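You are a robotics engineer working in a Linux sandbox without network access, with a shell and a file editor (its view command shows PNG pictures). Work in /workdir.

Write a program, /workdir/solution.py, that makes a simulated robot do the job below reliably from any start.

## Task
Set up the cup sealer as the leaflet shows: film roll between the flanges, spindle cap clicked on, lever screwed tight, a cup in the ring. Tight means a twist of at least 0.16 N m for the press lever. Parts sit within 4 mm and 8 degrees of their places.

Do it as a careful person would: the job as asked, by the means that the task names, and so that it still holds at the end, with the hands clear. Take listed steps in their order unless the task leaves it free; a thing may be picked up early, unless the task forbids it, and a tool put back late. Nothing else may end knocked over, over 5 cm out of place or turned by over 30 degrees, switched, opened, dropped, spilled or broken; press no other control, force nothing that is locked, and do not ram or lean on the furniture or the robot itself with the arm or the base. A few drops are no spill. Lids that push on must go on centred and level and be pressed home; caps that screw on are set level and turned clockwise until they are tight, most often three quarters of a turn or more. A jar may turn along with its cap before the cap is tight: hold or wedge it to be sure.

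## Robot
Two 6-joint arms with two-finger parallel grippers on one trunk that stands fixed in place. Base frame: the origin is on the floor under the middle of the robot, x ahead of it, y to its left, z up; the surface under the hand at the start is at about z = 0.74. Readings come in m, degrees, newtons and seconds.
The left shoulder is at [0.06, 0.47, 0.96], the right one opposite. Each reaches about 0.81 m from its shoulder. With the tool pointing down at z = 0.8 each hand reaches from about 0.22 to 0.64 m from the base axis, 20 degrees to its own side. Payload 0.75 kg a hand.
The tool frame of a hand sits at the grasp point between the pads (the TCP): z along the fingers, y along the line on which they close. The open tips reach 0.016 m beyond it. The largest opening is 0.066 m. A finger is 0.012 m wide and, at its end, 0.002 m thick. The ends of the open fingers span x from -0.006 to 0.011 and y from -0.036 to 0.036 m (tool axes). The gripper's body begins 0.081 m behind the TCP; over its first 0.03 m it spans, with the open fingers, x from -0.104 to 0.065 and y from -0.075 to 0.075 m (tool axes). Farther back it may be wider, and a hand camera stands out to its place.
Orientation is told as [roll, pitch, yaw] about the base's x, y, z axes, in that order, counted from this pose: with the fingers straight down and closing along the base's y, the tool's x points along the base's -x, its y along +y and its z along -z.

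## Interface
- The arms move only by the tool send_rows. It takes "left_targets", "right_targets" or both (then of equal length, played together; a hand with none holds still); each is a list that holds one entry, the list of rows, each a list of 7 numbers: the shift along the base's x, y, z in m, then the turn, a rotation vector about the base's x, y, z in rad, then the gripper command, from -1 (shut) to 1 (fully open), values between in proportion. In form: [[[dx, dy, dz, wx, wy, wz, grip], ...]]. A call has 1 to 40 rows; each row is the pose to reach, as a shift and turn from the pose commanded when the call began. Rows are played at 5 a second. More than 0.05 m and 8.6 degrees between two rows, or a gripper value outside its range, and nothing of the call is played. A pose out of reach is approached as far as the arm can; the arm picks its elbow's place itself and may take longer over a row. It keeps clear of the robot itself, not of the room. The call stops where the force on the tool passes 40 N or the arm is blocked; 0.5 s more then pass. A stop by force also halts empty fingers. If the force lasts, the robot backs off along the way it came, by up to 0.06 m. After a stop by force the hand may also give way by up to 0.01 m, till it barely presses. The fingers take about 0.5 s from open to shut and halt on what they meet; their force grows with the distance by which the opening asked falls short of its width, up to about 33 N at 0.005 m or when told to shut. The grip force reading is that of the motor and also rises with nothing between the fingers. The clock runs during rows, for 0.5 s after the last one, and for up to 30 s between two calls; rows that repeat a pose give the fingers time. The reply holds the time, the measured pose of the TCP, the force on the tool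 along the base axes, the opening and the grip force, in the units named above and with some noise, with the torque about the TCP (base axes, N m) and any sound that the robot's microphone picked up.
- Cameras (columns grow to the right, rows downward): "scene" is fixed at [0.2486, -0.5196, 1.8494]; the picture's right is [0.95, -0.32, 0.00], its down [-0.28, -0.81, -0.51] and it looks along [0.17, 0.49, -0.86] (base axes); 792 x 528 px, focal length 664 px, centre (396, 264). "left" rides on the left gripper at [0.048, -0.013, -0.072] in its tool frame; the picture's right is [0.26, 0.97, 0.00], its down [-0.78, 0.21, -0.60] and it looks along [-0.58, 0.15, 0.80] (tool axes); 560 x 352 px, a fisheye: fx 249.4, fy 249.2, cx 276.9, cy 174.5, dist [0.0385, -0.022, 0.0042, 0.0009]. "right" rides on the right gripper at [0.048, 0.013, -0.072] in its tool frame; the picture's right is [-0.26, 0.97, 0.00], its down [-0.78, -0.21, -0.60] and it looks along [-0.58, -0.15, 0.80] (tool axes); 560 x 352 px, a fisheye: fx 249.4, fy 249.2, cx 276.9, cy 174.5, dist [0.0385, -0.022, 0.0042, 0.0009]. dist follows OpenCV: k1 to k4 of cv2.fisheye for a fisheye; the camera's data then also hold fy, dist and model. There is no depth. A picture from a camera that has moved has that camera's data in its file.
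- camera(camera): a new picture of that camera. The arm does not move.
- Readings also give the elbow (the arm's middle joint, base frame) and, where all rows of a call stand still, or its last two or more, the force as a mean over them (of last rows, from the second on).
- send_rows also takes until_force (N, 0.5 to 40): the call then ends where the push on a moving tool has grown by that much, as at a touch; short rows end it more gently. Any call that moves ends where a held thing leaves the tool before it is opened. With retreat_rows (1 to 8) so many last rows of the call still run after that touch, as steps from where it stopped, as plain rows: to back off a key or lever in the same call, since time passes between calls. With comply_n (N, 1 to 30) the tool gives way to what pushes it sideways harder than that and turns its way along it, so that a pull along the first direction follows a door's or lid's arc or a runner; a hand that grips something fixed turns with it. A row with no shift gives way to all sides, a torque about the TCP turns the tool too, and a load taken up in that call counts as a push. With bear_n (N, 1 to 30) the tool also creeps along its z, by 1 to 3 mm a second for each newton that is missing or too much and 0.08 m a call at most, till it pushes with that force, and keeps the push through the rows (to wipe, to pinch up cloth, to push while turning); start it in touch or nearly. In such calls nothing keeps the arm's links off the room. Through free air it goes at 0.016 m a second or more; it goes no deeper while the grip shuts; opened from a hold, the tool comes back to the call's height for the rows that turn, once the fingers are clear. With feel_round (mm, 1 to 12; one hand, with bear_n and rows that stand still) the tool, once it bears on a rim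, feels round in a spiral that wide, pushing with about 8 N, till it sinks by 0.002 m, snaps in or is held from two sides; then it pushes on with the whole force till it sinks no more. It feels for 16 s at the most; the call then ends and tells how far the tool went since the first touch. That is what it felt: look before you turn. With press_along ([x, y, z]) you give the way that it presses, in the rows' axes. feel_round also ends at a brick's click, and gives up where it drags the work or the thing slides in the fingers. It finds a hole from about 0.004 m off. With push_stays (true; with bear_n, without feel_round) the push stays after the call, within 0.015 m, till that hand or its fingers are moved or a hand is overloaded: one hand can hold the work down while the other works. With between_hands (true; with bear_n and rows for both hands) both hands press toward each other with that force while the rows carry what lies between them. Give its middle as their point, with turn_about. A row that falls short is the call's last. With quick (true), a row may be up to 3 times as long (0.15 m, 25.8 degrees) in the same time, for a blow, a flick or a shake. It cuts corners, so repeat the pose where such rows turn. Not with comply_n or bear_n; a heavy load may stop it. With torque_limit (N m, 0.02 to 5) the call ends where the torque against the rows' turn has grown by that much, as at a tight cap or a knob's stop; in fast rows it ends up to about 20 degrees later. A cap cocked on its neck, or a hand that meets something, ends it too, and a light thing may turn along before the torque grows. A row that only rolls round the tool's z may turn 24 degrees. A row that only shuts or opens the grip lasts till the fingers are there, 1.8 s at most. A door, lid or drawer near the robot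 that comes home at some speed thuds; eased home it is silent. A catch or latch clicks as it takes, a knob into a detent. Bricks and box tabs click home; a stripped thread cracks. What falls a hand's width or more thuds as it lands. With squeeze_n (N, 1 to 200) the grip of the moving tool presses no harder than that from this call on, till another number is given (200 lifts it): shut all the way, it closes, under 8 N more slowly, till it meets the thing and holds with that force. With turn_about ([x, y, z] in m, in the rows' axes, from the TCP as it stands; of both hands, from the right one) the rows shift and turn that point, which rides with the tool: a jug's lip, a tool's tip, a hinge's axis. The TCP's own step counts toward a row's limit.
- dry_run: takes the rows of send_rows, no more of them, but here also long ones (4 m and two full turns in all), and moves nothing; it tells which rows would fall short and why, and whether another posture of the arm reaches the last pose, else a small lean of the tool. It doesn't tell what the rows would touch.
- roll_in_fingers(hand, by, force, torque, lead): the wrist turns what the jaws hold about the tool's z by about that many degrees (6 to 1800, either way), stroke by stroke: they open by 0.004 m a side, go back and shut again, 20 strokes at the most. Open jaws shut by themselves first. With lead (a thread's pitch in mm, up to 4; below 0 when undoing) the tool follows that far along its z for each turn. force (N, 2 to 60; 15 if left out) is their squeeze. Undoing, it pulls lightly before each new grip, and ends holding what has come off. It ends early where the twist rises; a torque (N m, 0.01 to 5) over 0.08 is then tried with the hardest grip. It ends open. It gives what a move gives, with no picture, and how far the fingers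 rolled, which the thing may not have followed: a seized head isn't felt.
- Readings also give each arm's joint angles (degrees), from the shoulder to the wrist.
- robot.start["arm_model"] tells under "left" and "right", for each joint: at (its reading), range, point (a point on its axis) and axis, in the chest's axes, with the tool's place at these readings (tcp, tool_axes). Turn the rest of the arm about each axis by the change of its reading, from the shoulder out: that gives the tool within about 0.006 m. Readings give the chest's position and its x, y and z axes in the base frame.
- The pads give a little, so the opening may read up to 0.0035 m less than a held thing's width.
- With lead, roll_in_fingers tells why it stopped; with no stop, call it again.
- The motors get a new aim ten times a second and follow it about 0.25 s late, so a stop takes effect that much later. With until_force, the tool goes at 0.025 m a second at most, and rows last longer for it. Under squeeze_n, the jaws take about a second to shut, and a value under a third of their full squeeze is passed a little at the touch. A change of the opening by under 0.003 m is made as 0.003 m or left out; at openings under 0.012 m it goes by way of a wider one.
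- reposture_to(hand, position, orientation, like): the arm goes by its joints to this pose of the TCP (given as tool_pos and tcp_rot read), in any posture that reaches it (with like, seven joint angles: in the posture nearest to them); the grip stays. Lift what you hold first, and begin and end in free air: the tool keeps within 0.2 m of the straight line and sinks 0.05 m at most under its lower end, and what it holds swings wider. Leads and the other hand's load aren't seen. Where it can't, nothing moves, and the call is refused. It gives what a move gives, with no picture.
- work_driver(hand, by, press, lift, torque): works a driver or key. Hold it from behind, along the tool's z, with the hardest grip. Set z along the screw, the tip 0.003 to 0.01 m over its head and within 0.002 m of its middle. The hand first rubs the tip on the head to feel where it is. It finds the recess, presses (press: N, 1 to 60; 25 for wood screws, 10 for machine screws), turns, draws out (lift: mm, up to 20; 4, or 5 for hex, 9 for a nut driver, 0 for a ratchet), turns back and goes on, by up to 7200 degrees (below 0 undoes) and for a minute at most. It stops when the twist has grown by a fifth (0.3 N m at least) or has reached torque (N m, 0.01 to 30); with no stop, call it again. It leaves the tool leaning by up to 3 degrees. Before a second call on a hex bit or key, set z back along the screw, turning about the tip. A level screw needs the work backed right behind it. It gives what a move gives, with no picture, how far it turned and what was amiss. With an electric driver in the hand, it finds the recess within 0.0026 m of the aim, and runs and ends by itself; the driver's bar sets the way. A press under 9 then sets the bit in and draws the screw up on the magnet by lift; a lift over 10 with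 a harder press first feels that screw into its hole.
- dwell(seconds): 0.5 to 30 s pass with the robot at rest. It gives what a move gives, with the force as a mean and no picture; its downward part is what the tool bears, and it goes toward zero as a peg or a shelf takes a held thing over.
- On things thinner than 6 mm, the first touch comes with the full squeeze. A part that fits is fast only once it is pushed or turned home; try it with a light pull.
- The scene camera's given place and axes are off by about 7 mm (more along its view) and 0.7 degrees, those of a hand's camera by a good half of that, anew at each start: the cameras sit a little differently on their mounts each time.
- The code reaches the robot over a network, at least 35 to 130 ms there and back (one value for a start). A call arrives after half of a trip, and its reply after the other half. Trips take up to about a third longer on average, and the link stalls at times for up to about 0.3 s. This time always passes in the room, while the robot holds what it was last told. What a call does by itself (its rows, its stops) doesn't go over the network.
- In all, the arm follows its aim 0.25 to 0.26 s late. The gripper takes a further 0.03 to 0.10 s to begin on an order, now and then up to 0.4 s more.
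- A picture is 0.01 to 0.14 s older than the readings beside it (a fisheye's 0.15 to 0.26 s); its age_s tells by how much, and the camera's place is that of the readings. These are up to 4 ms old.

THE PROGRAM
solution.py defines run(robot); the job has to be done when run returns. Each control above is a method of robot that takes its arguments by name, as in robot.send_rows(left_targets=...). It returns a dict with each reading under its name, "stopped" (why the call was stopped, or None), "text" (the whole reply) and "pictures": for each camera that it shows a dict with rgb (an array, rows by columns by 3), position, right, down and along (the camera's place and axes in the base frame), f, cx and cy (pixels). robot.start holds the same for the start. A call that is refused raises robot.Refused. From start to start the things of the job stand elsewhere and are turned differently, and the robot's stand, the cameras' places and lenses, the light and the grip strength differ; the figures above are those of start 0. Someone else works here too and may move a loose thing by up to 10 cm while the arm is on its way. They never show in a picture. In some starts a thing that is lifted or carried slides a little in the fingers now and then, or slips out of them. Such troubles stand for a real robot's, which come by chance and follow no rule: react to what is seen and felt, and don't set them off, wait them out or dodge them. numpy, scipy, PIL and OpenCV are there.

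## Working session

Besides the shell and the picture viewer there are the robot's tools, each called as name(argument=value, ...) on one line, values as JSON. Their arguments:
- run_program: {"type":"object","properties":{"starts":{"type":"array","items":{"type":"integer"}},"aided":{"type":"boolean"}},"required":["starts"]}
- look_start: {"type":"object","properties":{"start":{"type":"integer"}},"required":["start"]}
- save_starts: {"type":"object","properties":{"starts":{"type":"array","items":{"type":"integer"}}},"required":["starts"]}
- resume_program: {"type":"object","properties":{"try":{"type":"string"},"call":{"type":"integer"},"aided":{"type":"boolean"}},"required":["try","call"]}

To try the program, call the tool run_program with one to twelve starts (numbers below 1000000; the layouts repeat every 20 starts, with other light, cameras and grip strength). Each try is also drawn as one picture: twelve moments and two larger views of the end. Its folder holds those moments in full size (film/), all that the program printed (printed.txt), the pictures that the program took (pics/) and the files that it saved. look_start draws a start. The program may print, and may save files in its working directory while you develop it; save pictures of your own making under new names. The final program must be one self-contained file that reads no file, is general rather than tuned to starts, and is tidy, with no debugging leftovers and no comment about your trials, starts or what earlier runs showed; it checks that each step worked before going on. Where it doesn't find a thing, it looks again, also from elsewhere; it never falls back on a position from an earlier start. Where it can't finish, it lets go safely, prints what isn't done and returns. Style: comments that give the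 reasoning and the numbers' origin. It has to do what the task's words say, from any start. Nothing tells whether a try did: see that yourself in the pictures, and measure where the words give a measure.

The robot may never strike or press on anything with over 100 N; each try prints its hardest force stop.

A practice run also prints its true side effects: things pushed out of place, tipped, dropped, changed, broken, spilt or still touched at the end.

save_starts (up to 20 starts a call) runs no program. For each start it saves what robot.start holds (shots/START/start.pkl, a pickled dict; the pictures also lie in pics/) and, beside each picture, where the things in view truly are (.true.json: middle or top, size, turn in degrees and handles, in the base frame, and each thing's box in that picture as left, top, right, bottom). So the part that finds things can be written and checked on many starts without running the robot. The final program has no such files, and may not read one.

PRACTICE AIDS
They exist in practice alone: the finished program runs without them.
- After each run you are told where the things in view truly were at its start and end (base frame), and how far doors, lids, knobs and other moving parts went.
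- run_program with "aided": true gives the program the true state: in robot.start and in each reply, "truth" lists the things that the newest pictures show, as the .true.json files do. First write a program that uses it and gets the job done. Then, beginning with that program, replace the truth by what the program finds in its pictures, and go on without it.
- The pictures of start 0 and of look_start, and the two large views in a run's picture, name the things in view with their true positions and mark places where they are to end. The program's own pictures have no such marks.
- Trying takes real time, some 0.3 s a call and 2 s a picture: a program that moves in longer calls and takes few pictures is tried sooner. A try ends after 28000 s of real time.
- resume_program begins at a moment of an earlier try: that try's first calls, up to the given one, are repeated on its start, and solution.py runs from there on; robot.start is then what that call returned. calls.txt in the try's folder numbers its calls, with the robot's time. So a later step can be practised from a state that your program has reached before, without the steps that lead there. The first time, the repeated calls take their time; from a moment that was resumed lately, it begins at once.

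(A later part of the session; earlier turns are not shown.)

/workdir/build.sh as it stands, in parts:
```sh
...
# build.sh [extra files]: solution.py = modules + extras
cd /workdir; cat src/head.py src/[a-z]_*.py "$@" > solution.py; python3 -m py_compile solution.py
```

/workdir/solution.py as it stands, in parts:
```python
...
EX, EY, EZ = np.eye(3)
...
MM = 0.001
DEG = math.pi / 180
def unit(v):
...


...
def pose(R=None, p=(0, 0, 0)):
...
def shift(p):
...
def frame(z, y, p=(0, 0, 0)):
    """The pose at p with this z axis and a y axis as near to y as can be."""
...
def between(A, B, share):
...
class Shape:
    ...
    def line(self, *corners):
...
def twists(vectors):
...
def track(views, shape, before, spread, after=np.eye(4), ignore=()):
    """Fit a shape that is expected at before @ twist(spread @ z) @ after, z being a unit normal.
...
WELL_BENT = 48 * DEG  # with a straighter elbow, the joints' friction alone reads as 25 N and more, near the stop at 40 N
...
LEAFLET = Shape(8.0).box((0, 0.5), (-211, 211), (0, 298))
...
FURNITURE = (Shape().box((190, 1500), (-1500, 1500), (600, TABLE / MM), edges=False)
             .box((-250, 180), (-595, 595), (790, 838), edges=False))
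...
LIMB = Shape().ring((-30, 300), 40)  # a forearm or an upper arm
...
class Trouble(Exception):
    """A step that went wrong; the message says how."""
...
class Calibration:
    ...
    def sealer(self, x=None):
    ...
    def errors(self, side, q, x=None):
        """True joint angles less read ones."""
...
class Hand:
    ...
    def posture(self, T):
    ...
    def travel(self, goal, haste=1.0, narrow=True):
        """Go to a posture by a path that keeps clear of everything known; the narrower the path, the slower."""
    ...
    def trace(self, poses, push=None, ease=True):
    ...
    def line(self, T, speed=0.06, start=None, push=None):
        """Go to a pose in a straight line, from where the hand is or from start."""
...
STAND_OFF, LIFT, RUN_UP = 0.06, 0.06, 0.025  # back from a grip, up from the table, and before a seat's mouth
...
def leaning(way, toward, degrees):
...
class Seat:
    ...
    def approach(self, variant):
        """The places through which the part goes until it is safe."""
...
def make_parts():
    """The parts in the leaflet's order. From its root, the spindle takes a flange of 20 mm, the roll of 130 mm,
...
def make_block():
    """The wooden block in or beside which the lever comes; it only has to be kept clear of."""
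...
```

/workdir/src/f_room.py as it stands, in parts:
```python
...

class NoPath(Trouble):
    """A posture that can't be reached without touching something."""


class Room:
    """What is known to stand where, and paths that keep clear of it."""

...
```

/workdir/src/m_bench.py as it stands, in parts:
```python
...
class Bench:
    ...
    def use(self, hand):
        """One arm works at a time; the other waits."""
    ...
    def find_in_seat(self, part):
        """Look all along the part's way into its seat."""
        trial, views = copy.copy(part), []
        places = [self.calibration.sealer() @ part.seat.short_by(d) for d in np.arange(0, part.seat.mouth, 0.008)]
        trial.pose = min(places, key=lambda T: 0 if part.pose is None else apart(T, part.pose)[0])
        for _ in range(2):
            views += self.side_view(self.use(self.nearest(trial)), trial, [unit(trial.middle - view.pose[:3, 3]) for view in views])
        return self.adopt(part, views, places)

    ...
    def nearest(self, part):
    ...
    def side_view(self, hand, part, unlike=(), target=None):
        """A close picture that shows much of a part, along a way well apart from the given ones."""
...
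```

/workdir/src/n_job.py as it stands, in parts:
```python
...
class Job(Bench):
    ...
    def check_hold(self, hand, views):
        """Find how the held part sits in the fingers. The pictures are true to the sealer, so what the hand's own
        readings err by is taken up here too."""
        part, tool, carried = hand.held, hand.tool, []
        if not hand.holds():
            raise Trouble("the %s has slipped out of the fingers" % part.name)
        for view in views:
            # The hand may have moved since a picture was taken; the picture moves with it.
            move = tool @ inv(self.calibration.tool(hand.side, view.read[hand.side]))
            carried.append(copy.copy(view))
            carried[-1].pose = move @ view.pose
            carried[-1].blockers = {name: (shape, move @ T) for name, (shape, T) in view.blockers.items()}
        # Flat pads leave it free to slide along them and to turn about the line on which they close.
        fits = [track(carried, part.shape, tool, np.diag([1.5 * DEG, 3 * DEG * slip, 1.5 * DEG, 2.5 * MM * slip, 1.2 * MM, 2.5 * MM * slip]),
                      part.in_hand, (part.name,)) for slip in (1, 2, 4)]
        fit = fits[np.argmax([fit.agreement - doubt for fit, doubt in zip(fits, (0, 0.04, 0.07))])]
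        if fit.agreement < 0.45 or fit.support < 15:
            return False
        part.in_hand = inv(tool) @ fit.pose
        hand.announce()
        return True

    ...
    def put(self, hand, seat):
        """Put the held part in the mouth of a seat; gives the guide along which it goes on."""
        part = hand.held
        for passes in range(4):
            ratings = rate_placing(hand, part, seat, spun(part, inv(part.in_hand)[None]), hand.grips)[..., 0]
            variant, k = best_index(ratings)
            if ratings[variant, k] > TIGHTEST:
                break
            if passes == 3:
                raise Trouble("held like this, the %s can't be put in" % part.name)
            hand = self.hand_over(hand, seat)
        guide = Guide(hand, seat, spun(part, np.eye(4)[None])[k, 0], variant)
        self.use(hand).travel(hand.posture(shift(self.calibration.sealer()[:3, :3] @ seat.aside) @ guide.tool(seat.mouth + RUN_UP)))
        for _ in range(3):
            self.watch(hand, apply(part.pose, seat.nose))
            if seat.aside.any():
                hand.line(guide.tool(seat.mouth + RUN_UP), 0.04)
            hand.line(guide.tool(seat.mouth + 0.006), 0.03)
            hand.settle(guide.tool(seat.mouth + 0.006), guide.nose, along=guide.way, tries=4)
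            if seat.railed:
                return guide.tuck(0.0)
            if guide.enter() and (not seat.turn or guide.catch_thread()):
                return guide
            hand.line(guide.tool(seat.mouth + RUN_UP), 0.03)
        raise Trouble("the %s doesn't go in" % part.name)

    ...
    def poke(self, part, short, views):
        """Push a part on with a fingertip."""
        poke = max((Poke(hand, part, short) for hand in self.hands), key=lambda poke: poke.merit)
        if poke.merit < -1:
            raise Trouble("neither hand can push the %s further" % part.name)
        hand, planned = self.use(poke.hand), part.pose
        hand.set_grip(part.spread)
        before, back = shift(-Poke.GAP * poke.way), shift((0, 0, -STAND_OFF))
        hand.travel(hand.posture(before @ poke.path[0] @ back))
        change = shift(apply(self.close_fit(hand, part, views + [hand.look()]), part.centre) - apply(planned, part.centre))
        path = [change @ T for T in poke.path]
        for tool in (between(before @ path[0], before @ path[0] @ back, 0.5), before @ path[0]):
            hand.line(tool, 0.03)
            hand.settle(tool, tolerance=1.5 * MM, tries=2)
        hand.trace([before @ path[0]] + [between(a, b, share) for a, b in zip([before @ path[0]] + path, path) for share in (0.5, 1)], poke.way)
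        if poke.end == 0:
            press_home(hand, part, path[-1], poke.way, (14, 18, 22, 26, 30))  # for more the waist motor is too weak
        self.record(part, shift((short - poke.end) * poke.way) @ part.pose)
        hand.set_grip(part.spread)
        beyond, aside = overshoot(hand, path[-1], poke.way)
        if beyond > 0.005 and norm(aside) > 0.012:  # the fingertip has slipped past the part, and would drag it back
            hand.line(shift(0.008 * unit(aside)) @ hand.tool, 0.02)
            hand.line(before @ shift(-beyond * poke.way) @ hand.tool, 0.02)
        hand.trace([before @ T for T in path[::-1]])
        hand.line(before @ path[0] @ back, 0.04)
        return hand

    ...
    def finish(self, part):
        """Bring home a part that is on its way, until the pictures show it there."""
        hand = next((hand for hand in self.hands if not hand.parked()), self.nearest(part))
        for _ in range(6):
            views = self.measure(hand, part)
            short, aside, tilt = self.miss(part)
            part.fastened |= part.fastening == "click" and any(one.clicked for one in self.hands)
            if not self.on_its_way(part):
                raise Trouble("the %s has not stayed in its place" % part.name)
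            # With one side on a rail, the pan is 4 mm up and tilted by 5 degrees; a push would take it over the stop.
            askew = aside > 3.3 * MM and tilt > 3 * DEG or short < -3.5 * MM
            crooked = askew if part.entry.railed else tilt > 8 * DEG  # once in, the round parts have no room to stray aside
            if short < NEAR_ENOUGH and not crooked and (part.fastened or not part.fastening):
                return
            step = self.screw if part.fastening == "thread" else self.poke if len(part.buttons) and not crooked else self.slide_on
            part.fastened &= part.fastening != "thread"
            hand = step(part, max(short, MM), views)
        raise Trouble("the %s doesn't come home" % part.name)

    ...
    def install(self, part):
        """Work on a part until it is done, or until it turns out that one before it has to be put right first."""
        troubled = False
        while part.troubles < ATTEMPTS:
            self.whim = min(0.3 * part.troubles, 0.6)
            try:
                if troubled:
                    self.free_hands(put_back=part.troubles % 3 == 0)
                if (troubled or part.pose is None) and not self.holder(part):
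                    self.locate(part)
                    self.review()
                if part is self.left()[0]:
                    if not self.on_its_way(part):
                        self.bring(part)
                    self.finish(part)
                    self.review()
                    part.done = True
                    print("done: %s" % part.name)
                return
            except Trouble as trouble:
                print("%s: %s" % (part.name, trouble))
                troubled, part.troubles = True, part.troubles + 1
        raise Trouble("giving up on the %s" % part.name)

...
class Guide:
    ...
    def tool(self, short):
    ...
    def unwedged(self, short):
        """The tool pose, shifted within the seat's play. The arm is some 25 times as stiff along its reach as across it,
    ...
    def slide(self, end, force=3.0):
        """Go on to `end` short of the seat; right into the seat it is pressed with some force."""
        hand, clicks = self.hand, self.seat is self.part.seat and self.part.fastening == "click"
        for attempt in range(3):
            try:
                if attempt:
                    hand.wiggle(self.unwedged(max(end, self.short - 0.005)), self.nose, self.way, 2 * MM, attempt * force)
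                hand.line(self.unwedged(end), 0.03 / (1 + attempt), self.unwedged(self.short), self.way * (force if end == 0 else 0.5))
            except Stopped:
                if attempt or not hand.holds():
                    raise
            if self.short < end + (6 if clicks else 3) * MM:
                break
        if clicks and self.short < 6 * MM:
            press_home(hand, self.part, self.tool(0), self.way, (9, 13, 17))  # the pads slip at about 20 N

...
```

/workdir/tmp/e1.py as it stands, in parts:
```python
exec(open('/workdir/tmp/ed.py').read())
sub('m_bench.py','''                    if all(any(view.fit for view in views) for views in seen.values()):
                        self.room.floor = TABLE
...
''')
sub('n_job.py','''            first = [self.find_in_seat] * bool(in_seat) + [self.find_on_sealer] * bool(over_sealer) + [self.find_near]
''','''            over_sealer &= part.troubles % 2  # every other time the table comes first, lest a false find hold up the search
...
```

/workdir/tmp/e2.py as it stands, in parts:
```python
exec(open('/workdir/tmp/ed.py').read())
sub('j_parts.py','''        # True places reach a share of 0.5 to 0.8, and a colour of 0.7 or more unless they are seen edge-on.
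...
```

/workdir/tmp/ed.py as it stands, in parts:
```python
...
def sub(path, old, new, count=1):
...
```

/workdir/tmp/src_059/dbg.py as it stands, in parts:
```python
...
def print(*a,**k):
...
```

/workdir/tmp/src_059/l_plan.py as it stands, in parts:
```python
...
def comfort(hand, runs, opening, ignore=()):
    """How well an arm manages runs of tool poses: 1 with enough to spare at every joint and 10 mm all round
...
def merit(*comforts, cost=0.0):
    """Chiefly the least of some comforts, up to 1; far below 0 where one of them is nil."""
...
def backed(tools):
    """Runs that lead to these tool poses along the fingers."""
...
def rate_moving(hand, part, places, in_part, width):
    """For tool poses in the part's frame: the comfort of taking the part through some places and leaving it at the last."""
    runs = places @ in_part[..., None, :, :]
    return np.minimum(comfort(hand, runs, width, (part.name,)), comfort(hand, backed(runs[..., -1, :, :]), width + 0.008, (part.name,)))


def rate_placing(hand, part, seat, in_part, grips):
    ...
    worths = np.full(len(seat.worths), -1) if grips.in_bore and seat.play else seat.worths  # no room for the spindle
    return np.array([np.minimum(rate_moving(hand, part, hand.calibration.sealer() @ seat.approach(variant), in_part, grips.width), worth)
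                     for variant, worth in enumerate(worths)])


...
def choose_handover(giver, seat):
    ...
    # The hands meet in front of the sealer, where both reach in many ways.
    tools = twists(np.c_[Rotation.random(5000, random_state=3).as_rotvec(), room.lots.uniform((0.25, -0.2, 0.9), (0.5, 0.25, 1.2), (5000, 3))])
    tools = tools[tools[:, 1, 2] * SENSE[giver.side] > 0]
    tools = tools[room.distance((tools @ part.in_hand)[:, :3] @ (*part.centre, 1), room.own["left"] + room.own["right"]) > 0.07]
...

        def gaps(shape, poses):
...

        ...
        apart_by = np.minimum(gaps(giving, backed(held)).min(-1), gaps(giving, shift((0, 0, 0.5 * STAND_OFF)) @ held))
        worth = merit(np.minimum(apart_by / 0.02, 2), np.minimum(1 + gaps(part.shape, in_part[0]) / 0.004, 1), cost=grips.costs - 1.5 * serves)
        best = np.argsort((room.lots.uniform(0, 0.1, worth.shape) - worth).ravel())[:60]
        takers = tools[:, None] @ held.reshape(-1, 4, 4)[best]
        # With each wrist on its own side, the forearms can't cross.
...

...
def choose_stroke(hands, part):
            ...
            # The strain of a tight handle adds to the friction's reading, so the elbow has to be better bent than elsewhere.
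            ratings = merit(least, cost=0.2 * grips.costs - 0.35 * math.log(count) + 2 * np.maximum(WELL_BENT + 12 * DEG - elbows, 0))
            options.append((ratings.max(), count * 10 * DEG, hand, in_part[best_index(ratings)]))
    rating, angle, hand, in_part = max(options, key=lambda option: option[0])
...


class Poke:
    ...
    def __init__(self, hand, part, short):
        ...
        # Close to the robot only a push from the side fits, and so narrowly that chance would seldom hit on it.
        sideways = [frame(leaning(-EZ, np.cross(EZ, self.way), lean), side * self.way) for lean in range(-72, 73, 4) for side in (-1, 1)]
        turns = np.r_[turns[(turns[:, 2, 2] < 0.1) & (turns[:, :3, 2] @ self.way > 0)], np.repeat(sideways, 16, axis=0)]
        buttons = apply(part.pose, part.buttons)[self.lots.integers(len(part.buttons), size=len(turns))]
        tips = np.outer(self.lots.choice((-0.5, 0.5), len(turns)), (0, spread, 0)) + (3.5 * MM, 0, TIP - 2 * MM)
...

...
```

```bash
cd /workdir && cat tmp/ed.py; python3 - <<'E'
exec(open('/workdir/tmp/ed.py').read())
LP='l_plan.py'
sub(LP,'''    return np.minimum(comfort(hand, runs, width, (part.name,)), comfort(hand, backed(runs[..., -1, :, :]), width + 0.008, (part.name,)))
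''','''    leaving = comfort(hand, backed(runs[..., -1, :, :]), width + 0.008, (part.name,))
    return np.minimum(comfort(hand, runs, width, (part.name,)), leaving)
''')
sub(LP,'''    return np.array([np.minimum(rate_moving(hand, part, hand.calibration.sealer() @ seat.approach(variant), in_part, grips.width), worth)
''','''    sealer = hand.calibration.sealer()
    return np.array([np.minimum(rate_moving(hand, part, sealer @ seat.approach(variant), in_part, grips.width), worth)
''')
sub(LP,'''    tools = twists(np.c_[Rotation.random(5000, random_state=3).as_rotvec(), room.lots.uniform((0.25, -0.2, 0.9), (0.5, 0.25, 1.2), (5000, 3))])
''','''    places = room.lots.uniform((0.25, -0.2, 0.9), (0.5, 0.25, 1.2), (5000, 3))
    tools = twists(np.c_[Rotation.random(5000, random_state=3).as_rotvec(), places])
''')
sub(LP,'''        worth = merit(np.minimum(apart_by / 0.02, 2), np.minimum(1 + gaps(part.shape, in_part[0]) / 0.004, 1), cost=grips.costs - 1.5 * serves)
''','''        worth = merit(np.minimum(apart_by / 0.02, 2), np.minimum(1 + gaps(part.shape, in_part[0]) / 0.004, 1),
                      cost=grips.costs - 1.5 * serves)
''')
sub(LP,'''            ratings = merit(least, cost=0.2 * grips.costs - 0.35 * math.log(count) + 2 * np.maximum(WELL_BENT + 12 * DEG - elbows, 0))
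''','''            too_straight = np.maximum(WELL_BENT + 12 * DEG - elbows, 0)
            ratings = merit(least, cost=0.2 * grips.costs - 0.35 * math.log(count) + 2 * too_straight)
''')
sub(LP,'''        sideways = [frame(leaning(-EZ, np.cross(EZ, self.way), lean), side * self.way) for lean in range(-72, 73, 4) for side in (-1, 1)]
''','''        sideways = [frame(leaning(-EZ, np.cross(EZ, self.way), lean), side * self.way)
                    for lean in range(-72, 73, 4) for side in (-1, 1)]
''')
sub('m_bench.py','''            views += self.side_view(self.use(self.nearest(trial)), trial, [unit(trial.middle - view.pose[:3, 3]) for view in views])
''','''            ways = [unit(trial.middle - view.pose[:3, 3]) for view in views]
            views += self.side_view(self.use(self.nearest(trial)), trial, ways)
''')
N='n_job.py'
sub(N,'''        fits = [track(carried, part.shape, tool, np.diag([1.5 * DEG, 3 * DEG * slip, 1.5 * DEG, 2.5 * MM * slip, 1.2 * MM, 2.5 * MM * slip]),
                      part.in_hand, (part.name,)) for slip in (1, 2, 4)]
''','''        spreads = [np.diag([1.5 * DEG, 3 * DEG * slip, 1.5 * DEG, 2.5 * MM * slip, 1.2 * MM, 2.5 * MM * slip])
                   for slip in (1, 2, 4)]
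        fits = [track(carried, part.shape, tool, spread, part.in_hand, (part.name,)) for spread in spreads]
''')
sub(N,'''        self.use(hand).travel(hand.posture(shift(self.calibration.sealer()[:3, :3] @ seat.aside) @ guide.tool(seat.mouth + RUN_UP)))
''','''        aside = shift(self.calibration.sealer()[:3, :3] @ seat.aside)
        self.use(hand).travel(hand.posture(aside @ guide.tool(seat.mouth + RUN_UP)))
''')
sub(N,'''        hand.trace([before @ path[0]] + [between(a, b, share) for a, b in zip([before @ path[0]] + path, path) for share in (0.5, 1)], poke.way)
''','''        corners = [before @ path[0]] + path
        hand.trace(corners[:1] + [between(a, b, share) for a, b in zip(corners, path) for share in (0.5, 1)], poke.way)
''')
sub(N,'''            step = self.screw if part.fastening == "thread" else self.poke if len(part.buttons) and not crooked else self.slide_on
            part.fastened &= part.fastening != "thread"
            hand = step(part, max(short, MM), views)
''','''            if part.fastening == "thread":
                step, part.fastened = self.screw, False
            else:
                step = self.poke if len(part.buttons) and not crooked else self.slide_on
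            hand = step(part, max(short, MM), views)
''')
sub(N,'''                hand.line(self.unwedged(end), 0.03 / (1 + attempt), self.unwedged(self.short), self.way * (force if end == 0 else 0.5))
''','''                push = self.way * (force if end == 0 else 0.5)
                hand.line(self.unwedged(end), 0.03 / (1 + attempt), self.unwedged(self.short), push)
''')
open('src/head.py','w').write('''"""Sets up the cup sealer in the leaflet's order: flange, film roll, flange, cap, roller, winder, pan, ring, cup, lever.

The arms are soft and their readings err by several millimetres and degrees, while the seats leave a millimetre or two.
So all is measured against the sealer itself. Edge models of the sealer and of the parts are fitted in the hands'
pictures, and every picture of the sealer improves a model of each arm's errors. Each part is then

  1. fitted from close by, gripped so that the same grip also serves for its seat, and lifted,
  2. measured in the fingers by the other hand's camera, just before its seat,
  3. put in, and slid, pushed or screwed home,
  4. measured again; the cap also has to be heard to click, and the lever has to be felt to be tight.

A step that fails raises Trouble. The hands are then freed, and the part is looked for and taken anew."""

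import copy
import functools
import math

import cv2
import numpy as np
from scipy.spatial import cKDTree
from scipy.spatial.transform import Rotation

cv2.setNumThreads(1)  # the pictures are small
''')
import glob
for f in ['src/head.py']+sorted(glob.glob('src/[a-z]_*.py')):
    t=open(f).read().strip('\n')+'\n'
    open(f,'w').write(t+('' if f.endswith('n_job.py') else '\n\n'))
E
./build.sh; awk '{ if (length($0)>125) print FNR": "$0 }' solution.py
```

```text
P='/workdir/src/'
def sub(path, old, new, count=1):
    s=open(P+path).read(); assert s.count(old)>=1, (path, old); open(P+path,'w').write(s.replace(old,new,count))
def span(path, first, upto, new):
    s=open(P+path).read(); a=s.index(first); b=s.index(upto,a+1) if upto else len(s); open(P+path,'w').write(s[:a]+new+s[b:])
353:                     spread = cv2.dilate(strength, cv2.getStructuringElement(cv2.MORPH_ELLIPSE, (2 * size + 1,) * 2))[::2, ::2]
425:         self.offsets = offsets[1:-1] + np.where(peak, 0.5 * (after - before) / np.maximum(2 * here - before - after, 1e-6), 0)
550:             Z = np.repeat(best, 30, axis=0) + (lots.normal(size=(1200, size)) * np.minimum(0.5, 0.5 * blur / pixels)) @ ways.T
876:         vias = self.lots.permutation(np.r_[vias, inverse(side, shifts(self.lots.normal((0, 0, 0.06), 0.06, (160, 3))) @ tips)])
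1418:         self.pose = self.origin = self.in_hand = None  # where it is, where it was picked up, and its pose in the tool's frame
1474:         fit = track([v.hues() for v in views] if by_hue else views, self.shape, middle, spread, inv(middle) @ T, (self.name,))
1525:             gap = np.min([part.shape.distance(apply(inv(lie), plane + (0, 0, z))) for z in np.arange(0, 0.21, 0.008)], axis=0)
1608:     def __init__(self, place, way, mouth, safe=0.0, nose=(0, 0, 0), aside=(0, 0, 0), others=(), turn=0, railed=False, play=0):
1797:         alike = (np.linalg.norm(off[..., :3, 3], axis=-1) < 0.015) & (np.minimum(off[..., 2, 2], np.abs(off[..., 1, 1])) > 0.94)
1851:     tools = tools[room.distance((tools @ part.in_hand)[:, :3] @ (*part.centre, 1), room.own["left"] + room.own["right"]) > 0.07]
2017:         for target, way in (((-0.03, 0, 0.18), (0.5, -0.6 * side, -0.6)), ((0.03, 0.06 * side, 0.2), (0.1, -0.7 * side, -0.7)),
2084:         fit = finder.find(part, [p for p in self.parts + [self.block] if p is not part and p.name in self.room.things], fallen)
2106:         places = middle + grid((-0.07, 0.07), (-0.07, 0.07))[[0, 1, 3, 2]] + self.room.lots.normal(0, 0.05 * self.whim, (4, 2))
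2201:         """Fit a resting part in views of which the last is the hand's present one. Also gives the pose for that hand's use."""
2353:             yield [T for T in poses if min(self.room.distance(apply(T, points) + rise * EZ, (part.name, "furniture"), -1).min()
```

```bash
cd /workdir && python3 - <<'E'
exec(open('/workdir/tmp/ed.py').read())
sub('f_room.py','''class NoPath(Trouble):
    """A posture that can't be reached without touching something."""
''','''class NoPath(Trouble):
    """A posture that can't be reached without touching something."""


SETBACKS = (Trouble, ValueError)  # numpy raises the latter where a fit or a search has nothing to work with
''')
s=open('src/n_job.py').read(); print(s.count('except Trouble as trouble:')); s=s.replace('except Trouble as trouble:','except SETBACKS as trouble:'); open('src/n_job.py','w').write(s)
sub('m_bench.py','except Trouble as trouble:','except SETBACKS as trouble:')
E
./build.sh; cat > tmp/eq.py <<'E'
import numpy as np, importlib.util
def load(p,n):
    sp=importlib.util.spec_from_file_location(n,p); m=importlib.util.module_from_spec(sp); sp.loader.exec_module(m); return m
A,B=load('/workdir/tmp/solution_059.py','a'),load('/workdir/solution.py','b')
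def same(a,b,path):
    if hasattr(a,'__dict__') and not isinstance(a,np.ndarray):
        for k in set(vars(a))|set(vars(b)):
            if k in('tags','owners'): continue
            if k=='cones': same([c[:3] for c in a.cones],b.cones,path+'.cones'); continue
            same(getattr(a,k),getattr(b,k),path+'.'+k)
    elif isinstance(a,dict):
        assert list(a)==list(b),path
        for k in a: same(a[k],b[k],path+'.'+k)
    elif isinstance(a,(list,tuple)):
        assert len(a)==len(b),path
        for i,(x,y) in enumerate(zip(a,b)): same(x,y,path+'[%d]'%i)
    elif isinstance(a,np.ndarray): assert a.shape==b.shape and np.allclose(a,b,atol=1e-12),path
    else: assert a==b,(path,a,b)
same(A.make_parts(),B.make_parts(),'parts'); same(A.make_block(),B.make_block(),'block')
for n in 'SEALER LEAFLET FURNITURE LIMB'.split(): same(getattr(A,n),getattr(B,n),n)
print('same')
E
python3 tmp/eq.py; diff tmp/solution_059.py solution.py | grep -c '^[<>]'; wc solution.py; grep -n -i -E "start [0-9]|trial|run [0-9]|earlier|debug|todo" solution.py
```

```text
3
same
362
  2729  18899 146348 solution.py
2118:        trial, views = copy.copy(part), []
2120:        trial.pose = min(places, key=lambda T: 0 if part.pose is None else apart(T, part.pose)[0])
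2122:            ways = [unit(trial.middle - view.pose[:3, 3]) for view in views]
2123:            views += self.side_view(self.use(self.nearest(trial)), trial, ways)
2366:        trial, places = copy.copy(part), []
2369:            for trial.pose in poses:
2370:                rating = min(1.0, choose_grip(self.hands, trial, part.entry)[0])
2371:                found.append((trial.pose, rating - 2 * norm((trial.middle - part.middle)[:2])))
```

```bash
cd /workdir && sed -i 's/\btrial\b/supposed/g' src/m_bench.py src/n_job.py && ./build.sh && grep -n supposed solution.py && cp solution.py tmp/solution_060.py && rm -rf tmp/src_060 && cp -r src tmp/src_060
```

```text
2118:        supposed, views = copy.copy(part), []
2120:        supposed.pose = min(places, key=lambda T: 0 if part.pose is None else apart(T, part.pose)[0])
2122:            ways = [unit(supposed.middle - view.pose[:3, 3]) for view in views]
2123:            views += self.side_view(self.use(self.nearest(supposed)), supposed, ways)
2366:        supposed, places = copy.copy(part), []
2369:            for supposed.pose in poses:
2370:                rating = min(1.0, choose_grip(self.hands, supposed, part.entry)[0])
2371:                found.append((supposed.pose, rating - 2 * norm((supposed.middle - part.middle)[:2])))
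```

run_program(starts=[400,401,402,403,404,405,406,407,408,409,410,411])

```text
start 400: the program ran to its end; ended at 1789 s after 602 calls; force stops 0; side effects: none; picture: runs/060_start400/film.png
truly, at the start (base frame, m): orange flange middle [0.523, -0.117, 0.788], turned 100.0 degrees; orange flange middle [0.538, -0.198, 0.788], turned 100.0 degrees; film roll middle [0.317, -0.122, 0.776], turned 180.0 degrees; steel roller middle [0.639, 0.268, 0.766], turned 47.0 degrees; blue winder middle [0.543, 0.315, 0.766], turned 86.0 degrees; drip pan middle [0.302, 0.485, 0.756], turned 94.0 degrees; cup ring middle [0.308, 0.321, 0.75], turned -87.0 degrees; plastic cup middle [0.44, 0.289, 0.792], turned -103.0 degrees; spindle cap middle [0.388, -0.287, 0.768], turned -72.0 degrees; press lever middle [0.436, 0.478, 0.844], turned -91.0 degrees; roll rest middle [0.317, -0.122, 0.746], turned -91.0 degrees; cap rest middle [0.388, -0.287, 0.746], turned -72.0 degrees
truly, at the end (base frame, m): orange flange middle [0.565, 0.169, 1.054], turned -180.0 degrees; orange flange middle [0.565, 0.019, 1.054], turned 0.0 degrees; film roll middle [0.565, 0.094, 1.054], turned 0.0 degrees; steel roller middle [0.394, 0.101, 0.905], turned 0.0 degrees; blue winder middle [0.431, 0.09, 1.012], turned 0.0 degrees; drip pan middle [0.32, 0.101, 0.771], turned -90.0 degrees; cup ring middle [0.322, 0.101, 0.88], turned -60.0 degrees; plastic cup middle [0.322, 0.1, 0.84], turned 62.0 degrees; spindle cap middle [0.565, -0.006, 1.055], turned 0.0 degrees; press lever middle [0.478, 0.1, 1.09], turned -21.0 degrees; lever block middle [0.436, 0.478, 0.765], turned -91.0 degrees
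done: inner flange
done: film roll
done: outer flange
done: cap
done: roller
done: winder
done: pan
ring: the left arm was stopped: stopped in row 5 (left hand): the held thing left the tool; the commanded pose is now the measured one
done: ring
cup: the cup is not where it was
done: cup
done: lever

start 401: the program ran to its end; ended at 1757 s after 609 calls; force stops 0; side effects: none; picture: runs/060_start401/film.png
truly, at the start (base frame, m): orange flange middle [0.48, -0.182, 0.788], turned 108.0 degrees; orange flange middle [0.505, -0.261, 0.788], turned 108.0 degrees; film roll middle [0.322, -0.186, 0.776], turned -149.0 degrees; steel roller middle [0.652, 0.228, 0.766], turned 91.0 degrees; blue winder middle [0.543, 0.309, 0.766], turned 86.0 degrees; drip pan middle [0.309, 0.501, 0.756], turned -53.0 degrees; cup ring middle [0.308, 0.267, 0.75], turned -91.0 degrees; plastic cup middle [0.444, 0.193, 0.792], turned -102.0 degrees; spindle cap middle [0.352, -0.325, 0.768], turned -112.0 degrees; press lever middle [0.51, 0.543, 0.753], turned -70.0 degrees; roll rest middle [0.322, -0.186, 0.746], turned -59.0 degrees
truly, at the end (base frame, m): orange flange middle [0.565, 0.119, 1.054], turned 180.0 degrees; orange flange middle [0.565, -0.031, 1.054], turned 1.0 degrees; film roll middle [0.565, 0.044, 1.054], turned 0.0 degrees; steel roller middle [0.395, 0.051, 0.905], turned 0.0 degrees; blue winder middle [0.431, 0.041, 1.012], turned 0.0 degrees; drip pan middle [0.32, 0.05, 0.771], turned -89.0 degrees; cup ring middle [0.322, 0.05, 0.88], turned 116.0 degrees; plastic cup middle [0.323, 0.049, 0.84], turned -94.0 degrees; spindle cap middle [0.565, -0.056, 1.055], turned 0.0 degrees; press lever middle [0.478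, 0.05, 1.09], turned 150.0 degrees; lever block middle [0.44, 0.43, 0.765], turned -90.0 degrees; cap rest middle [0.35, -0.324, 0.746], turned -112.0 degrees
done: inner flange
done: film roll
done: outer flange
done: cap
done: roller
done: winder
done: pan
done: ring
done: cup
done: lever

start 402: the program ran to its end; ended at 2108 s after 931 calls; force stops 0; side effects: none; picture: runs/060_start402/film.png
truly, at the start (base frame, m): orange flange middle [0.53, -0.248, 0.788], turned 118.0 degrees; orange flange middle [0.569, -0.321, 0.788], turned 118.0 degrees; film roll middle [0.325, -0.261, 0.776], turned 142.0 degrees; steel roller middle [0.633, 0.25, 0.766], turned 74.0 degrees; blue winder middle [0.575, 0.23, 0.767], turned 1.0 degrees; drip pan middle [0.358, 0.479, 0.756], turned -41.0 degrees; cup ring middle [0.333, 0.187, 0.75], turned -101.0 degrees; plastic cup middle [0.48, 0.22, 0.792], turned -90.0 degrees; spindle cap middle [0.434, -0.428, 0.768], turned -72.0 degrees; press lever middle [0.54, 0.325, 0.753], turned 163.0 degrees; lever block middle [0.49, 0.381, 0.765], turned -90.0 degrees; roll rest middle [0.325, -0.261, 0.746], turned -129.0 degrees
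truly, at the end (base frame, m): orange flange middle [0.615, 0.069, 1.054], turned -180.0 degrees; orange flange middle [0.615, -0.081, 1.054], turned 0.0 degrees; film roll middle [0.615, -0.006, 1.054], turned 0.0 degrees; steel roller middle [0.444, 0.0, 0.905], turned 0.0 degrees; blue winder middle [0.481, -0.009, 1.012], turned 0.0 degrees; drip pan middle [0.371, -0.001, 0.771], turned -90.0 degrees; cup ring middle [0.372, 0.001, 0.88], turned -101.0 degrees; plastic cup middle [0.372, 0.0, 0.84], turned -137.0 degrees; spindle cap middle [0.615, -0.106, 1.055], turned 0.0 degrees; press lever middle [0.528, 0.0, 1.09], turned 30.0 degrees; cap rest middle [0.435, -0.428, 0.746], turned -72.0 degrees
done: inner flange
done: film roll
done: outer flange
done: cap
done: roller
done: winder
done: pan
done: ring
done: cup
done: lever

start 403: the program ran to its end; ended at 1673 s after 588 calls; force stops 0; side effects: none; picture: runs/060_start403/film.png
truly, at the start (base frame, m): orange flange middle [0.555, -0.161, 0.788], turned 56.0 degrees; orange flange middle [0.509, -0.229, 0.788], turned 56.0 degrees; film roll middle [0.351, -0.153, 0.776], turned -169.0 degrees; steel roller middle [0.657, 0.29, 0.766], turned 34.0 degrees; blue winder middle [0.565, 0.346, 0.766], turned 90.0 degrees; drip pan middle [0.324, 0.476, 0.756], turned -67.0 degrees; cup ring middle [0.339, 0.298, 0.75], turned -99.0 degrees; plastic cup middle [0.48, 0.32, 0.792], turned -90.0 degrees; spindle cap middle [0.356, -0.337, 0.768], turned -70.0 degrees; press lever middle [0.476, 0.394, 0.753], turned -47.0 degrees; roll rest middle [0.351, -0.153, 0.746], turned -80.0 degrees
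truly, at the end (base frame, m): orange flange middle [0.615, 0.169, 1.054], turned -180.0 degrees; orange flange middle [0.615, 0.018, 1.054], turned 0.0 degrees; film roll middle [0.615, 0.094, 1.054], turned 0.0 degrees; steel roller middle [0.445, 0.099, 0.905], turned 0.0 degrees; blue winder middle [0.481, 0.09, 1.012], turned 0.0 degrees; drip pan middle [0.37, 0.101, 0.771], turned -90.0 degrees; cup ring middle [0.371, 0.101, 0.88], turned -51.0 degrees; plastic cup middle [0.372, 0.1, 0.84], turned -80.0 degrees; spindle cap middle [0.615, -0.006, 1.055], turned 0.0 degrees; press lever middle [0.528, 0.1, 1.09], turned -160.0 degrees; cap rest middle [0.356, -0.337, 0.746], turned -70.0 degrees; lever block middle [0.49, 0.48, 0.765], turned -90.0 degrees
done: inner flange
done: film roll
done: outer flange
done: cap
done: roller
done: winder
done: pan
done: ring
done: cup
done: lever

start 404: the program ran to its end; ended at 1982 s after 750 calls; force stops 0; side effects: none; picture: runs/060_start404/film.png
truly, at the start (base frame, m): orange flange middle [0.517, -0.204, 0.788], turned 78.0 degrees; orange flange middle [0.5, -0.285, 0.788], turned 78.0 degrees; film roll middle [0.371, -0.133, 0.776], turned 153.0 degrees; steel roller middle [0.636, 0.314, 0.766], turned 116.0 degrees; blue winder middle [0.565, 0.296, 0.766], turned 90.0 degrees; drip pan middle [0.334, 0.532, 0.756], turned -147.0 degrees; cup ring middle [0.324, 0.27, 0.75], turned -57.0 degrees; plastic cup middle [0.474, 0.262, 0.792], turned -80.0 degrees; spindle cap middle [0.385, -0.282, 0.768], turned -79.0 degrees; press lever middle [0.459, 0.368, 0.753], turned 140.0 degrees; roll rest middle [0.371, -0.133, 0.746], turned -118.0 degrees; cap rest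 middle [0.385, -0.282, 0.746], turned -79.0 degrees
truly, at the end (base frame, m): orange flange middle [0.615, 0.119, 1.054], turned 180.0 degrees; orange flange middle [0.615, -0.031, 1.054], turned 1.0 degrees; film roll middle [0.615, 0.044, 1.054], turned 0.0 degrees; steel roller middle [0.445, 0.05, 0.905], turned 0.0 degrees; blue winder middle [0.481, 0.042, 1.012], turned 0.0 degrees; drip pan middle [0.37, 0.051, 0.771], turned -90.0 degrees; cup ring middle [0.372, 0.051, 0.88], turned 141.0 degrees; plastic cup middle [0.373, 0.05, 0.84], turned -61.0 degrees; spindle cap middle [0.615, -0.056, 1.055], turned 0.0 degrees; press lever middle [0.528, 0.05, 1.09], turned 149.0 degrees; lever block middle [0.49, 0.43, 0.765], turned -90.0 degrees
done: inner flange
done: film roll
done: outer flange
done: cap
done: roller
done: winder
done: pan
done: ring
done: cup
done: lever

start 405: the program ran to its end; ended at 1850 s after 680 calls; force stops 0; side effects: none; picture: runs/060_start405/film.png
truly, at the start (base frame, m): orange flange middle [0.466, -0.194, 0.788], turned 75.0 degrees; orange flange middle [0.445, -0.274, 0.788], turned 75.0 degrees; film roll middle [0.327, -0.18, 0.776], turned -169.0 degrees; steel roller middle [0.68, 0.215, 0.766], turned 130.0 degrees; blue winder middle [0.588, 0.279, 0.766], turned 77.0 degrees; drip pan middle [0.352, 0.501, 0.756], turned 119.0 degrees; cup ring middle [0.336, 0.308, 0.75], turned -113.0 degrees; plastic cup middle [0.48, 0.257, 0.792], turned -86.0 degrees; spindle cap middle [0.42, -0.362, 0.768], turned -56.0 degrees; press lever middle [0.562, 0.411, 0.753], turned -33.0 degrees; roll rest middle [0.327, -0.18, 0.746], turned -80.0 degrees; flange rest middle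 [0.456, -0.234, 0.753], turned -105.0 degrees
truly, at the end (base frame, m): orange flange middle [0.615, 0.119, 1.054], turned 180.0 degrees; orange flange middle [0.615, -0.032, 1.054], turned -2.0 degrees; film roll middle [0.615, 0.044, 1.054], turned 0.0 degrees; steel roller middle [0.445, 0.05, 0.905], turned 0.0 degrees; blue winder middle [0.481, 0.04, 1.012], turned 0.0 degrees; drip pan middle [0.37, 0.051, 0.771], turned -90.0 degrees; cup ring middle [0.372, 0.051, 0.88], turned 137.0 degrees; plastic cup middle [0.371, 0.051, 0.84], turned 31.0 degrees; spindle cap middle [0.615, -0.056, 1.055], turned 0.0 degrees; press lever middle [0.528, 0.05, 1.09], turned -4.0 degrees; lever block middle [0.49, 0.43, 0.765], turned -90.0 degrees; cap rest middle [0.42, -0.362, 0.746], turned -56.0 degrees
done: inner flange
done: film roll
done: outer flange
done: cap
done: roller
done: winder
done: pan
ring: the left arm was stopped: stopped in row 5 (left hand): the held thing left the tool; the commanded pose is now the measured one
done: ring
done: cup
done: lever

start 406: the program ran to its end; ended at 1717 s after 603 calls; force stops 0; side effects: none; picture: runs/060_start406/film.png
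truly, at the start (base frame, m): orange flange middle [0.52, -0.135, 0.788], turned 106.0 degrees; orange flange middle [0.542, -0.214, 0.788], turned 106.0 degrees; film roll middle [0.383, -0.139, 0.776], turned 152.0 degrees; steel roller middle [0.724, 0.3, 0.766], turned 62.0 degrees; blue winder middle [0.618, 0.327, 0.766], turned 63.0 degrees; drip pan middle [0.348, 0.488, 0.756], turned 57.0 degrees; cup ring middle [0.33, 0.285, 0.75], turned -76.0 degrees; plastic cup middle [0.493, 0.313, 0.792], turned -91.0 degrees; spindle cap middle [0.445, -0.284, 0.768], turned -95.0 degrees; press lever middle [0.536, 0.584, 0.753], turned -174.0 degrees; roll rest middle [0.383, -0.139, 0.746], turned -119.0 degrees
truly, at the end (base frame, m): orange flange middle [0.615, 0.169, 1.054], turned 180.0 degrees; orange flange middle [0.615, 0.019, 1.054], turned 0.0 degrees; film roll middle [0.615, 0.094, 1.054], turned 0.0 degrees; steel roller middle [0.444, 0.101, 0.905], turned 0.0 degrees; blue winder middle [0.48, 0.09, 1.012], turned 0.0 degrees; drip pan middle [0.37, 0.101, 0.771], turned -90.0 degrees; cup ring middle [0.373, 0.1, 0.88], turned 3.0 degrees; plastic cup middle [0.373, 0.101, 0.84], turned -69.0 degrees; spindle cap middle [0.615, -0.006, 1.055], turned 0.0 degrees; press lever middle [0.528, 0.1, 1.09], turned -152.0 degrees; lever block middle [0.49, 0.48, 0.765], turned -90.0 degrees
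done: inner flange
done: film roll
done: outer flange
done: cap
done: roller
done: winder
done: pan
done: ring
done: cup
done: lever

start 407: the program ran to its end; ended at 1751 s after 653 calls; force stops 0; side effects: none; picture: runs/060_start407/film.png
truly, at the start (base frame, m): orange flange middle [0.551, -0.196, 0.788], turned 109.0 degrees; orange flange middle [0.579, -0.274, 0.788], turned 109.0 degrees; film roll middle [0.433, -0.2, 0.776], turned -170.0 degrees; steel roller middle [0.688, 0.289, 0.766], turned 115.0 degrees; blue winder middle [0.578, 0.26, 0.766], turned 172.0 degrees; drip pan middle [0.323, 0.47, 0.756], turned -173.0 degrees; cup ring middle [0.332, 0.28, 0.75], turned -111.0 degrees; plastic cup middle [0.485, 0.29, 0.792], turned -86.0 degrees; spindle cap middle [0.377, -0.316, 0.768], turned -116.0 degrees; press lever middle [0.46, 0.5, 0.753], turned -110.0 degrees; roll rest middle [0.433, -0.2, 0.746], turned -80.0 degrees
truly, at the end (base frame, m): orange flange middle [0.615, 0.119, 1.054], turned -180.0 degrees; orange flange middle [0.615, -0.031, 1.054], turned 0.0 degrees; film roll middle [0.615, 0.044, 1.054], turned 0.0 degrees; steel roller middle [0.444, 0.05, 0.905], turned 0.0 degrees; blue winder middle [0.481, 0.04, 1.012], turned 0.0 degrees; drip pan middle [0.37, 0.05, 0.771], turned -90.0 degrees; cup ring middle [0.372, 0.051, 0.88], turned 65.0 degrees; plastic cup middle [0.372, 0.051, 0.84], turned 9.0 degrees; spindle cap middle [0.615, -0.056, 1.055], turned 0.0 degrees; press lever middle [0.528, 0.05, 1.09], turned 153.0 degrees; lever block middle [0.493, 0.428, 0.765], turned -93.0 degrees; cap rest middle [0.373, -0.313, 0.746], turned -117.0 degrees
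done: inner flange
done: film roll
done: outer flange
done: cap
done: roller
done: winder
pan: the pan is not where it was
done: pan
done: ring
done: cup
done: lever

start 408: the program ran to its end; ended at 1821 s after 749 calls; force stops 0; side effects: none; picture: runs/060_start408/film.png
truly, at the start (base frame, m): orange flange middle [0.525, -0.235, 0.788], turned 105.0 degrees; orange flange middle [0.547, -0.314, 0.788], turned 105.0 degrees; film roll middle [0.377, -0.178, 0.776], turned 155.0 degrees; steel roller middle [0.674, 0.198, 0.766], turned 104.0 degrees; blue winder middle [0.568, 0.255, 0.766], turned 95.0 degrees; drip pan middle [0.365, 0.356, 0.756], turned -47.0 degrees; cup ring middle [0.337, 0.186, 0.75], turned -92.0 degrees; plastic cup middle [0.466, 0.208, 0.792], turned -93.0 degrees; spindle cap middle [0.56, -0.443, 0.768], turned -71.0 degrees; press lever middle [0.576, 0.487, 0.753], turned -44.0 degrees; roll rest middle [0.377, -0.177, 0.746], turned -111.0 degrees
truly, at the end (base frame, m): orange flange middle [0.615, 0.069, 1.054], turned 180.0 degrees; orange flange middle [0.615, -0.082, 1.054], turned -1.0 degrees; film roll middle [0.615, -0.006, 1.054], turned 0.0 degrees; steel roller middle [0.444, 0.0, 0.905], turned 0.0 degrees; blue winder middle [0.481, -0.01, 1.012], turned 0.0 degrees; drip pan middle [0.37, 0.0, 0.771], turned -89.0 degrees; cup ring middle [0.372, 0.001, 0.88], turned -95.0 degrees; plastic cup middle [0.372, 0.001, 0.84], turned -32.0 degrees; spindle cap middle [0.615, -0.106, 1.055], turned 0.0 degrees; press lever middle [0.528, 0.0, 1.09], turned 151.0 degrees
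done: inner flange
done: film roll
done: outer flange
done: cap
done: roller
done: winder
done: pan
done: ring
done: cup
done: lever

start 409: the program ran to its end; ended at 1674 s after 576 calls; force stops 0; side effects: none; picture: runs/060_start409/film.png
truly, at the start (base frame, m): orange flange middle [0.548, -0.15, 0.788], turned 100.0 degrees; orange flange middle [0.563, -0.231, 0.788], turned 100.0 degrees; film roll middle [0.382, -0.119, 0.776], turned -150.0 degrees; steel roller middle [0.733, 0.282, 0.766], turned 60.0 degrees; blue winder middle [0.612, 0.36, 0.766], turned 88.0 degrees; drip pan middle [0.356, 0.446, 0.756], turned 177.0 degrees; cup ring middle [0.355, 0.276, 0.75], turned -90.0 degrees; plastic cup middle [0.492, 0.347, 0.792], turned -116.0 degrees; spindle cap middle [0.496, -0.319, 0.768], turned -116.0 degrees; press lever middle [0.494, 0.51, 0.844], turned -101.0 degrees; roll rest middle [0.382, -0.119, 0.746], turned -61.0 degrees
truly, at the end (base frame, m): orange flange middle [0.615, 0.169, 1.054], turned -180.0 degrees; orange flange middle [0.615, 0.019, 1.054], turned 0.0 degrees; film roll middle [0.615, 0.094, 1.054], turned 0.0 degrees; steel roller middle [0.444, 0.101, 0.905], turned 0.0 degrees; blue winder middle [0.481, 0.09, 1.012], turned 0.0 degrees; drip pan middle [0.37, 0.101, 0.771], turned -90.0 degrees; cup ring middle [0.373, 0.1, 0.88], turned 4.0 degrees; plastic cup middle [0.374, 0.1, 0.84], turned -112.0 degrees; press lever middle [0.528, 0.1, 1.09], turned 128.0 degrees; lever block middle [0.496, 0.509, 0.765], turned -101.0 degrees
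done: inner flange
done: film roll
done: outer flange
done: cap
done: roller
done: winder
done: pan
done: ring
done: cup
done: lever

start 410: the program ran to its end; ended at 1727 s after 607 calls; force stops 0; side effects: none; picture: runs/060_start410/film.png
truly, at the start (base frame, m): orange flange middle [0.547, -0.148, 0.788], turned 118.0 degrees; orange flange middle [0.586, -0.221, 0.788], turned 118.0 degrees; film roll middle [0.403, -0.2, 0.776], turned -149.0 degrees; steel roller middle [0.671, 0.326, 0.766], turned 78.0 degrees; blue winder middle [0.592, 0.385, 0.766], turned 93.0 degrees; drip pan middle [0.318, 0.504, 0.756], turned -108.0 degrees; cup ring middle [0.335, 0.293, 0.75], turned -125.0 degrees; plastic cup middle [0.479, 0.324, 0.792], turned -93.0 degrees; spindle cap middle [0.355, -0.342, 0.768], turned -86.0 degrees; press lever middle [0.505, 0.546, 0.753], turned -175.0 degrees; roll rest middle [0.403, -0.2, 0.746], turned -60.0 degrees
truly, at the end (base frame, m): orange flange middle [0.615, 0.169, 1.054], turned 180.0 degrees; orange flange middle [0.615, 0.018, 1.054], turned 0.0 degrees; film roll middle [0.615, 0.094, 1.054], turned 0.0 degrees; steel roller middle [0.445, 0.099, 0.905], turned 0.0 degrees; blue winder middle [0.481, 0.092, 1.012], turned 0.0 degrees; drip pan middle [0.37, 0.101, 0.771], turned -90.0 degrees; cup ring middle [0.372, 0.101, 0.88], turned 48.0 degrees; plastic cup middle [0.372, 0.101, 0.84], turned 100.0 degrees; spindle cap middle [0.615, -0.006, 1.055], turned 0.0 degrees; press lever middle [0.528, 0.1, 1.09], turned 120.0 degrees; cap rest middle [0.356, -0.342, 0.746], turned -86.0 degrees; lever block middle [0.49, 0.48, 0.765], turned -90.0 degrees
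done: inner flange
done: film roll
done: outer flange
done: cap
done: roller
winder: the winder has not stayed in its place
done: winder
done: pan
done: ring
done: cup
done: lever

start 411: the program ran to its end; ended at 1721 s after 576 calls; force stops 0; side effects: none; picture: runs/060_start411/film.png
truly, at the start (base frame, m): orange flange middle [0.537, -0.124, 0.788], turned 63.0 degrees; orange flange middle [0.499, -0.198, 0.788], turned 63.0 degrees; film roll middle [0.385, -0.076, 0.776], turned 178.0 degrees; steel roller middle [0.72, 0.288, 0.766], turned 74.0 degrees; blue winder middle [0.624, 0.372, 0.766], turned 87.0 degrees; drip pan middle [0.35, 0.524, 0.756], turned -155.0 degrees; cup ring middle [0.329, 0.302, 0.75], turned -101.0 degrees; plastic cup middle [0.495, 0.298, 0.792], turned -121.0 degrees; spindle cap middle [0.328, -0.202, 0.768], turned -61.0 degrees; press lever middle [0.398, 0.528, 0.765], turned 146.0 degrees; roll rest middle [0.385, -0.075, 0.746], turned -88.0 degrees; cap rest middle [0.328, -0.202, 0.746], turned -61.0 degrees
truly, at the end (base frame, m): orange flange middle [0.615, 0.169, 1.054], turned 180.0 degrees; orange flange middle [0.615, 0.018, 1.054], turned -1.0 degrees; film roll middle [0.615, 0.094, 1.054], turned 0.0 degrees; steel roller middle [0.445, 0.101, 0.905], turned 0.0 degrees; blue winder middle [0.481, 0.09, 1.012], turned 0.0 degrees; drip pan middle [0.37, 0.099, 0.771], turned -90.0 degrees; cup ring middle [0.372, 0.101, 0.88], turned -4.0 degrees; plastic cup middle [0.372, 0.101, 0.84], turned -126.0 degrees; spindle cap middle [0.615, -0.006, 1.055], turned 0.0 degrees; press lever middle [0.528, 0.1, 1.09], turned -80.0 degrees; lever block middle [0.496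, 0.478, 0.765], turned -93.0 degrees
done: inner flange
done: film roll
done: outer flange
done: cap
done: roller
done: winder
done: pan
done: ring
done: cup
lever: the lever is not where it was
done: lever
```

```bash
cd /workdir && cmp solution.py tmp/solution_060.py && echo "solution.py = 060"; ls runs/060_start409/film | tr '\n' ' '; ls runs/060_start409/pics | tail -6; tail -5 runs/060_start409/calls.txt | cut -c1-200; grep -c . runs/060_start409/calls.txt; grep -i -n -E "click|snap|thud|crack" runs/060_start4*/calls.txt | cut -c1-160 | head -30
```

```text
solution.py = 060
00_0s.png 01_34s.png 02_90s.png 03_177s.png 04_260s.png 05_383s.png 06_545s.png 07_764s.png 08_998s.png 09_1235s.png 10_1443s.png 11_1674s.png 485_left.json
485_left.png
630_left.json
630_left.png
632_left.json
632_left.png
572 1661.3 s send_rows
573 1661.4 s camera
574 1668.4 s send_rows
575 1668.5 s camera
576 1673.9 s send_rows
576
```

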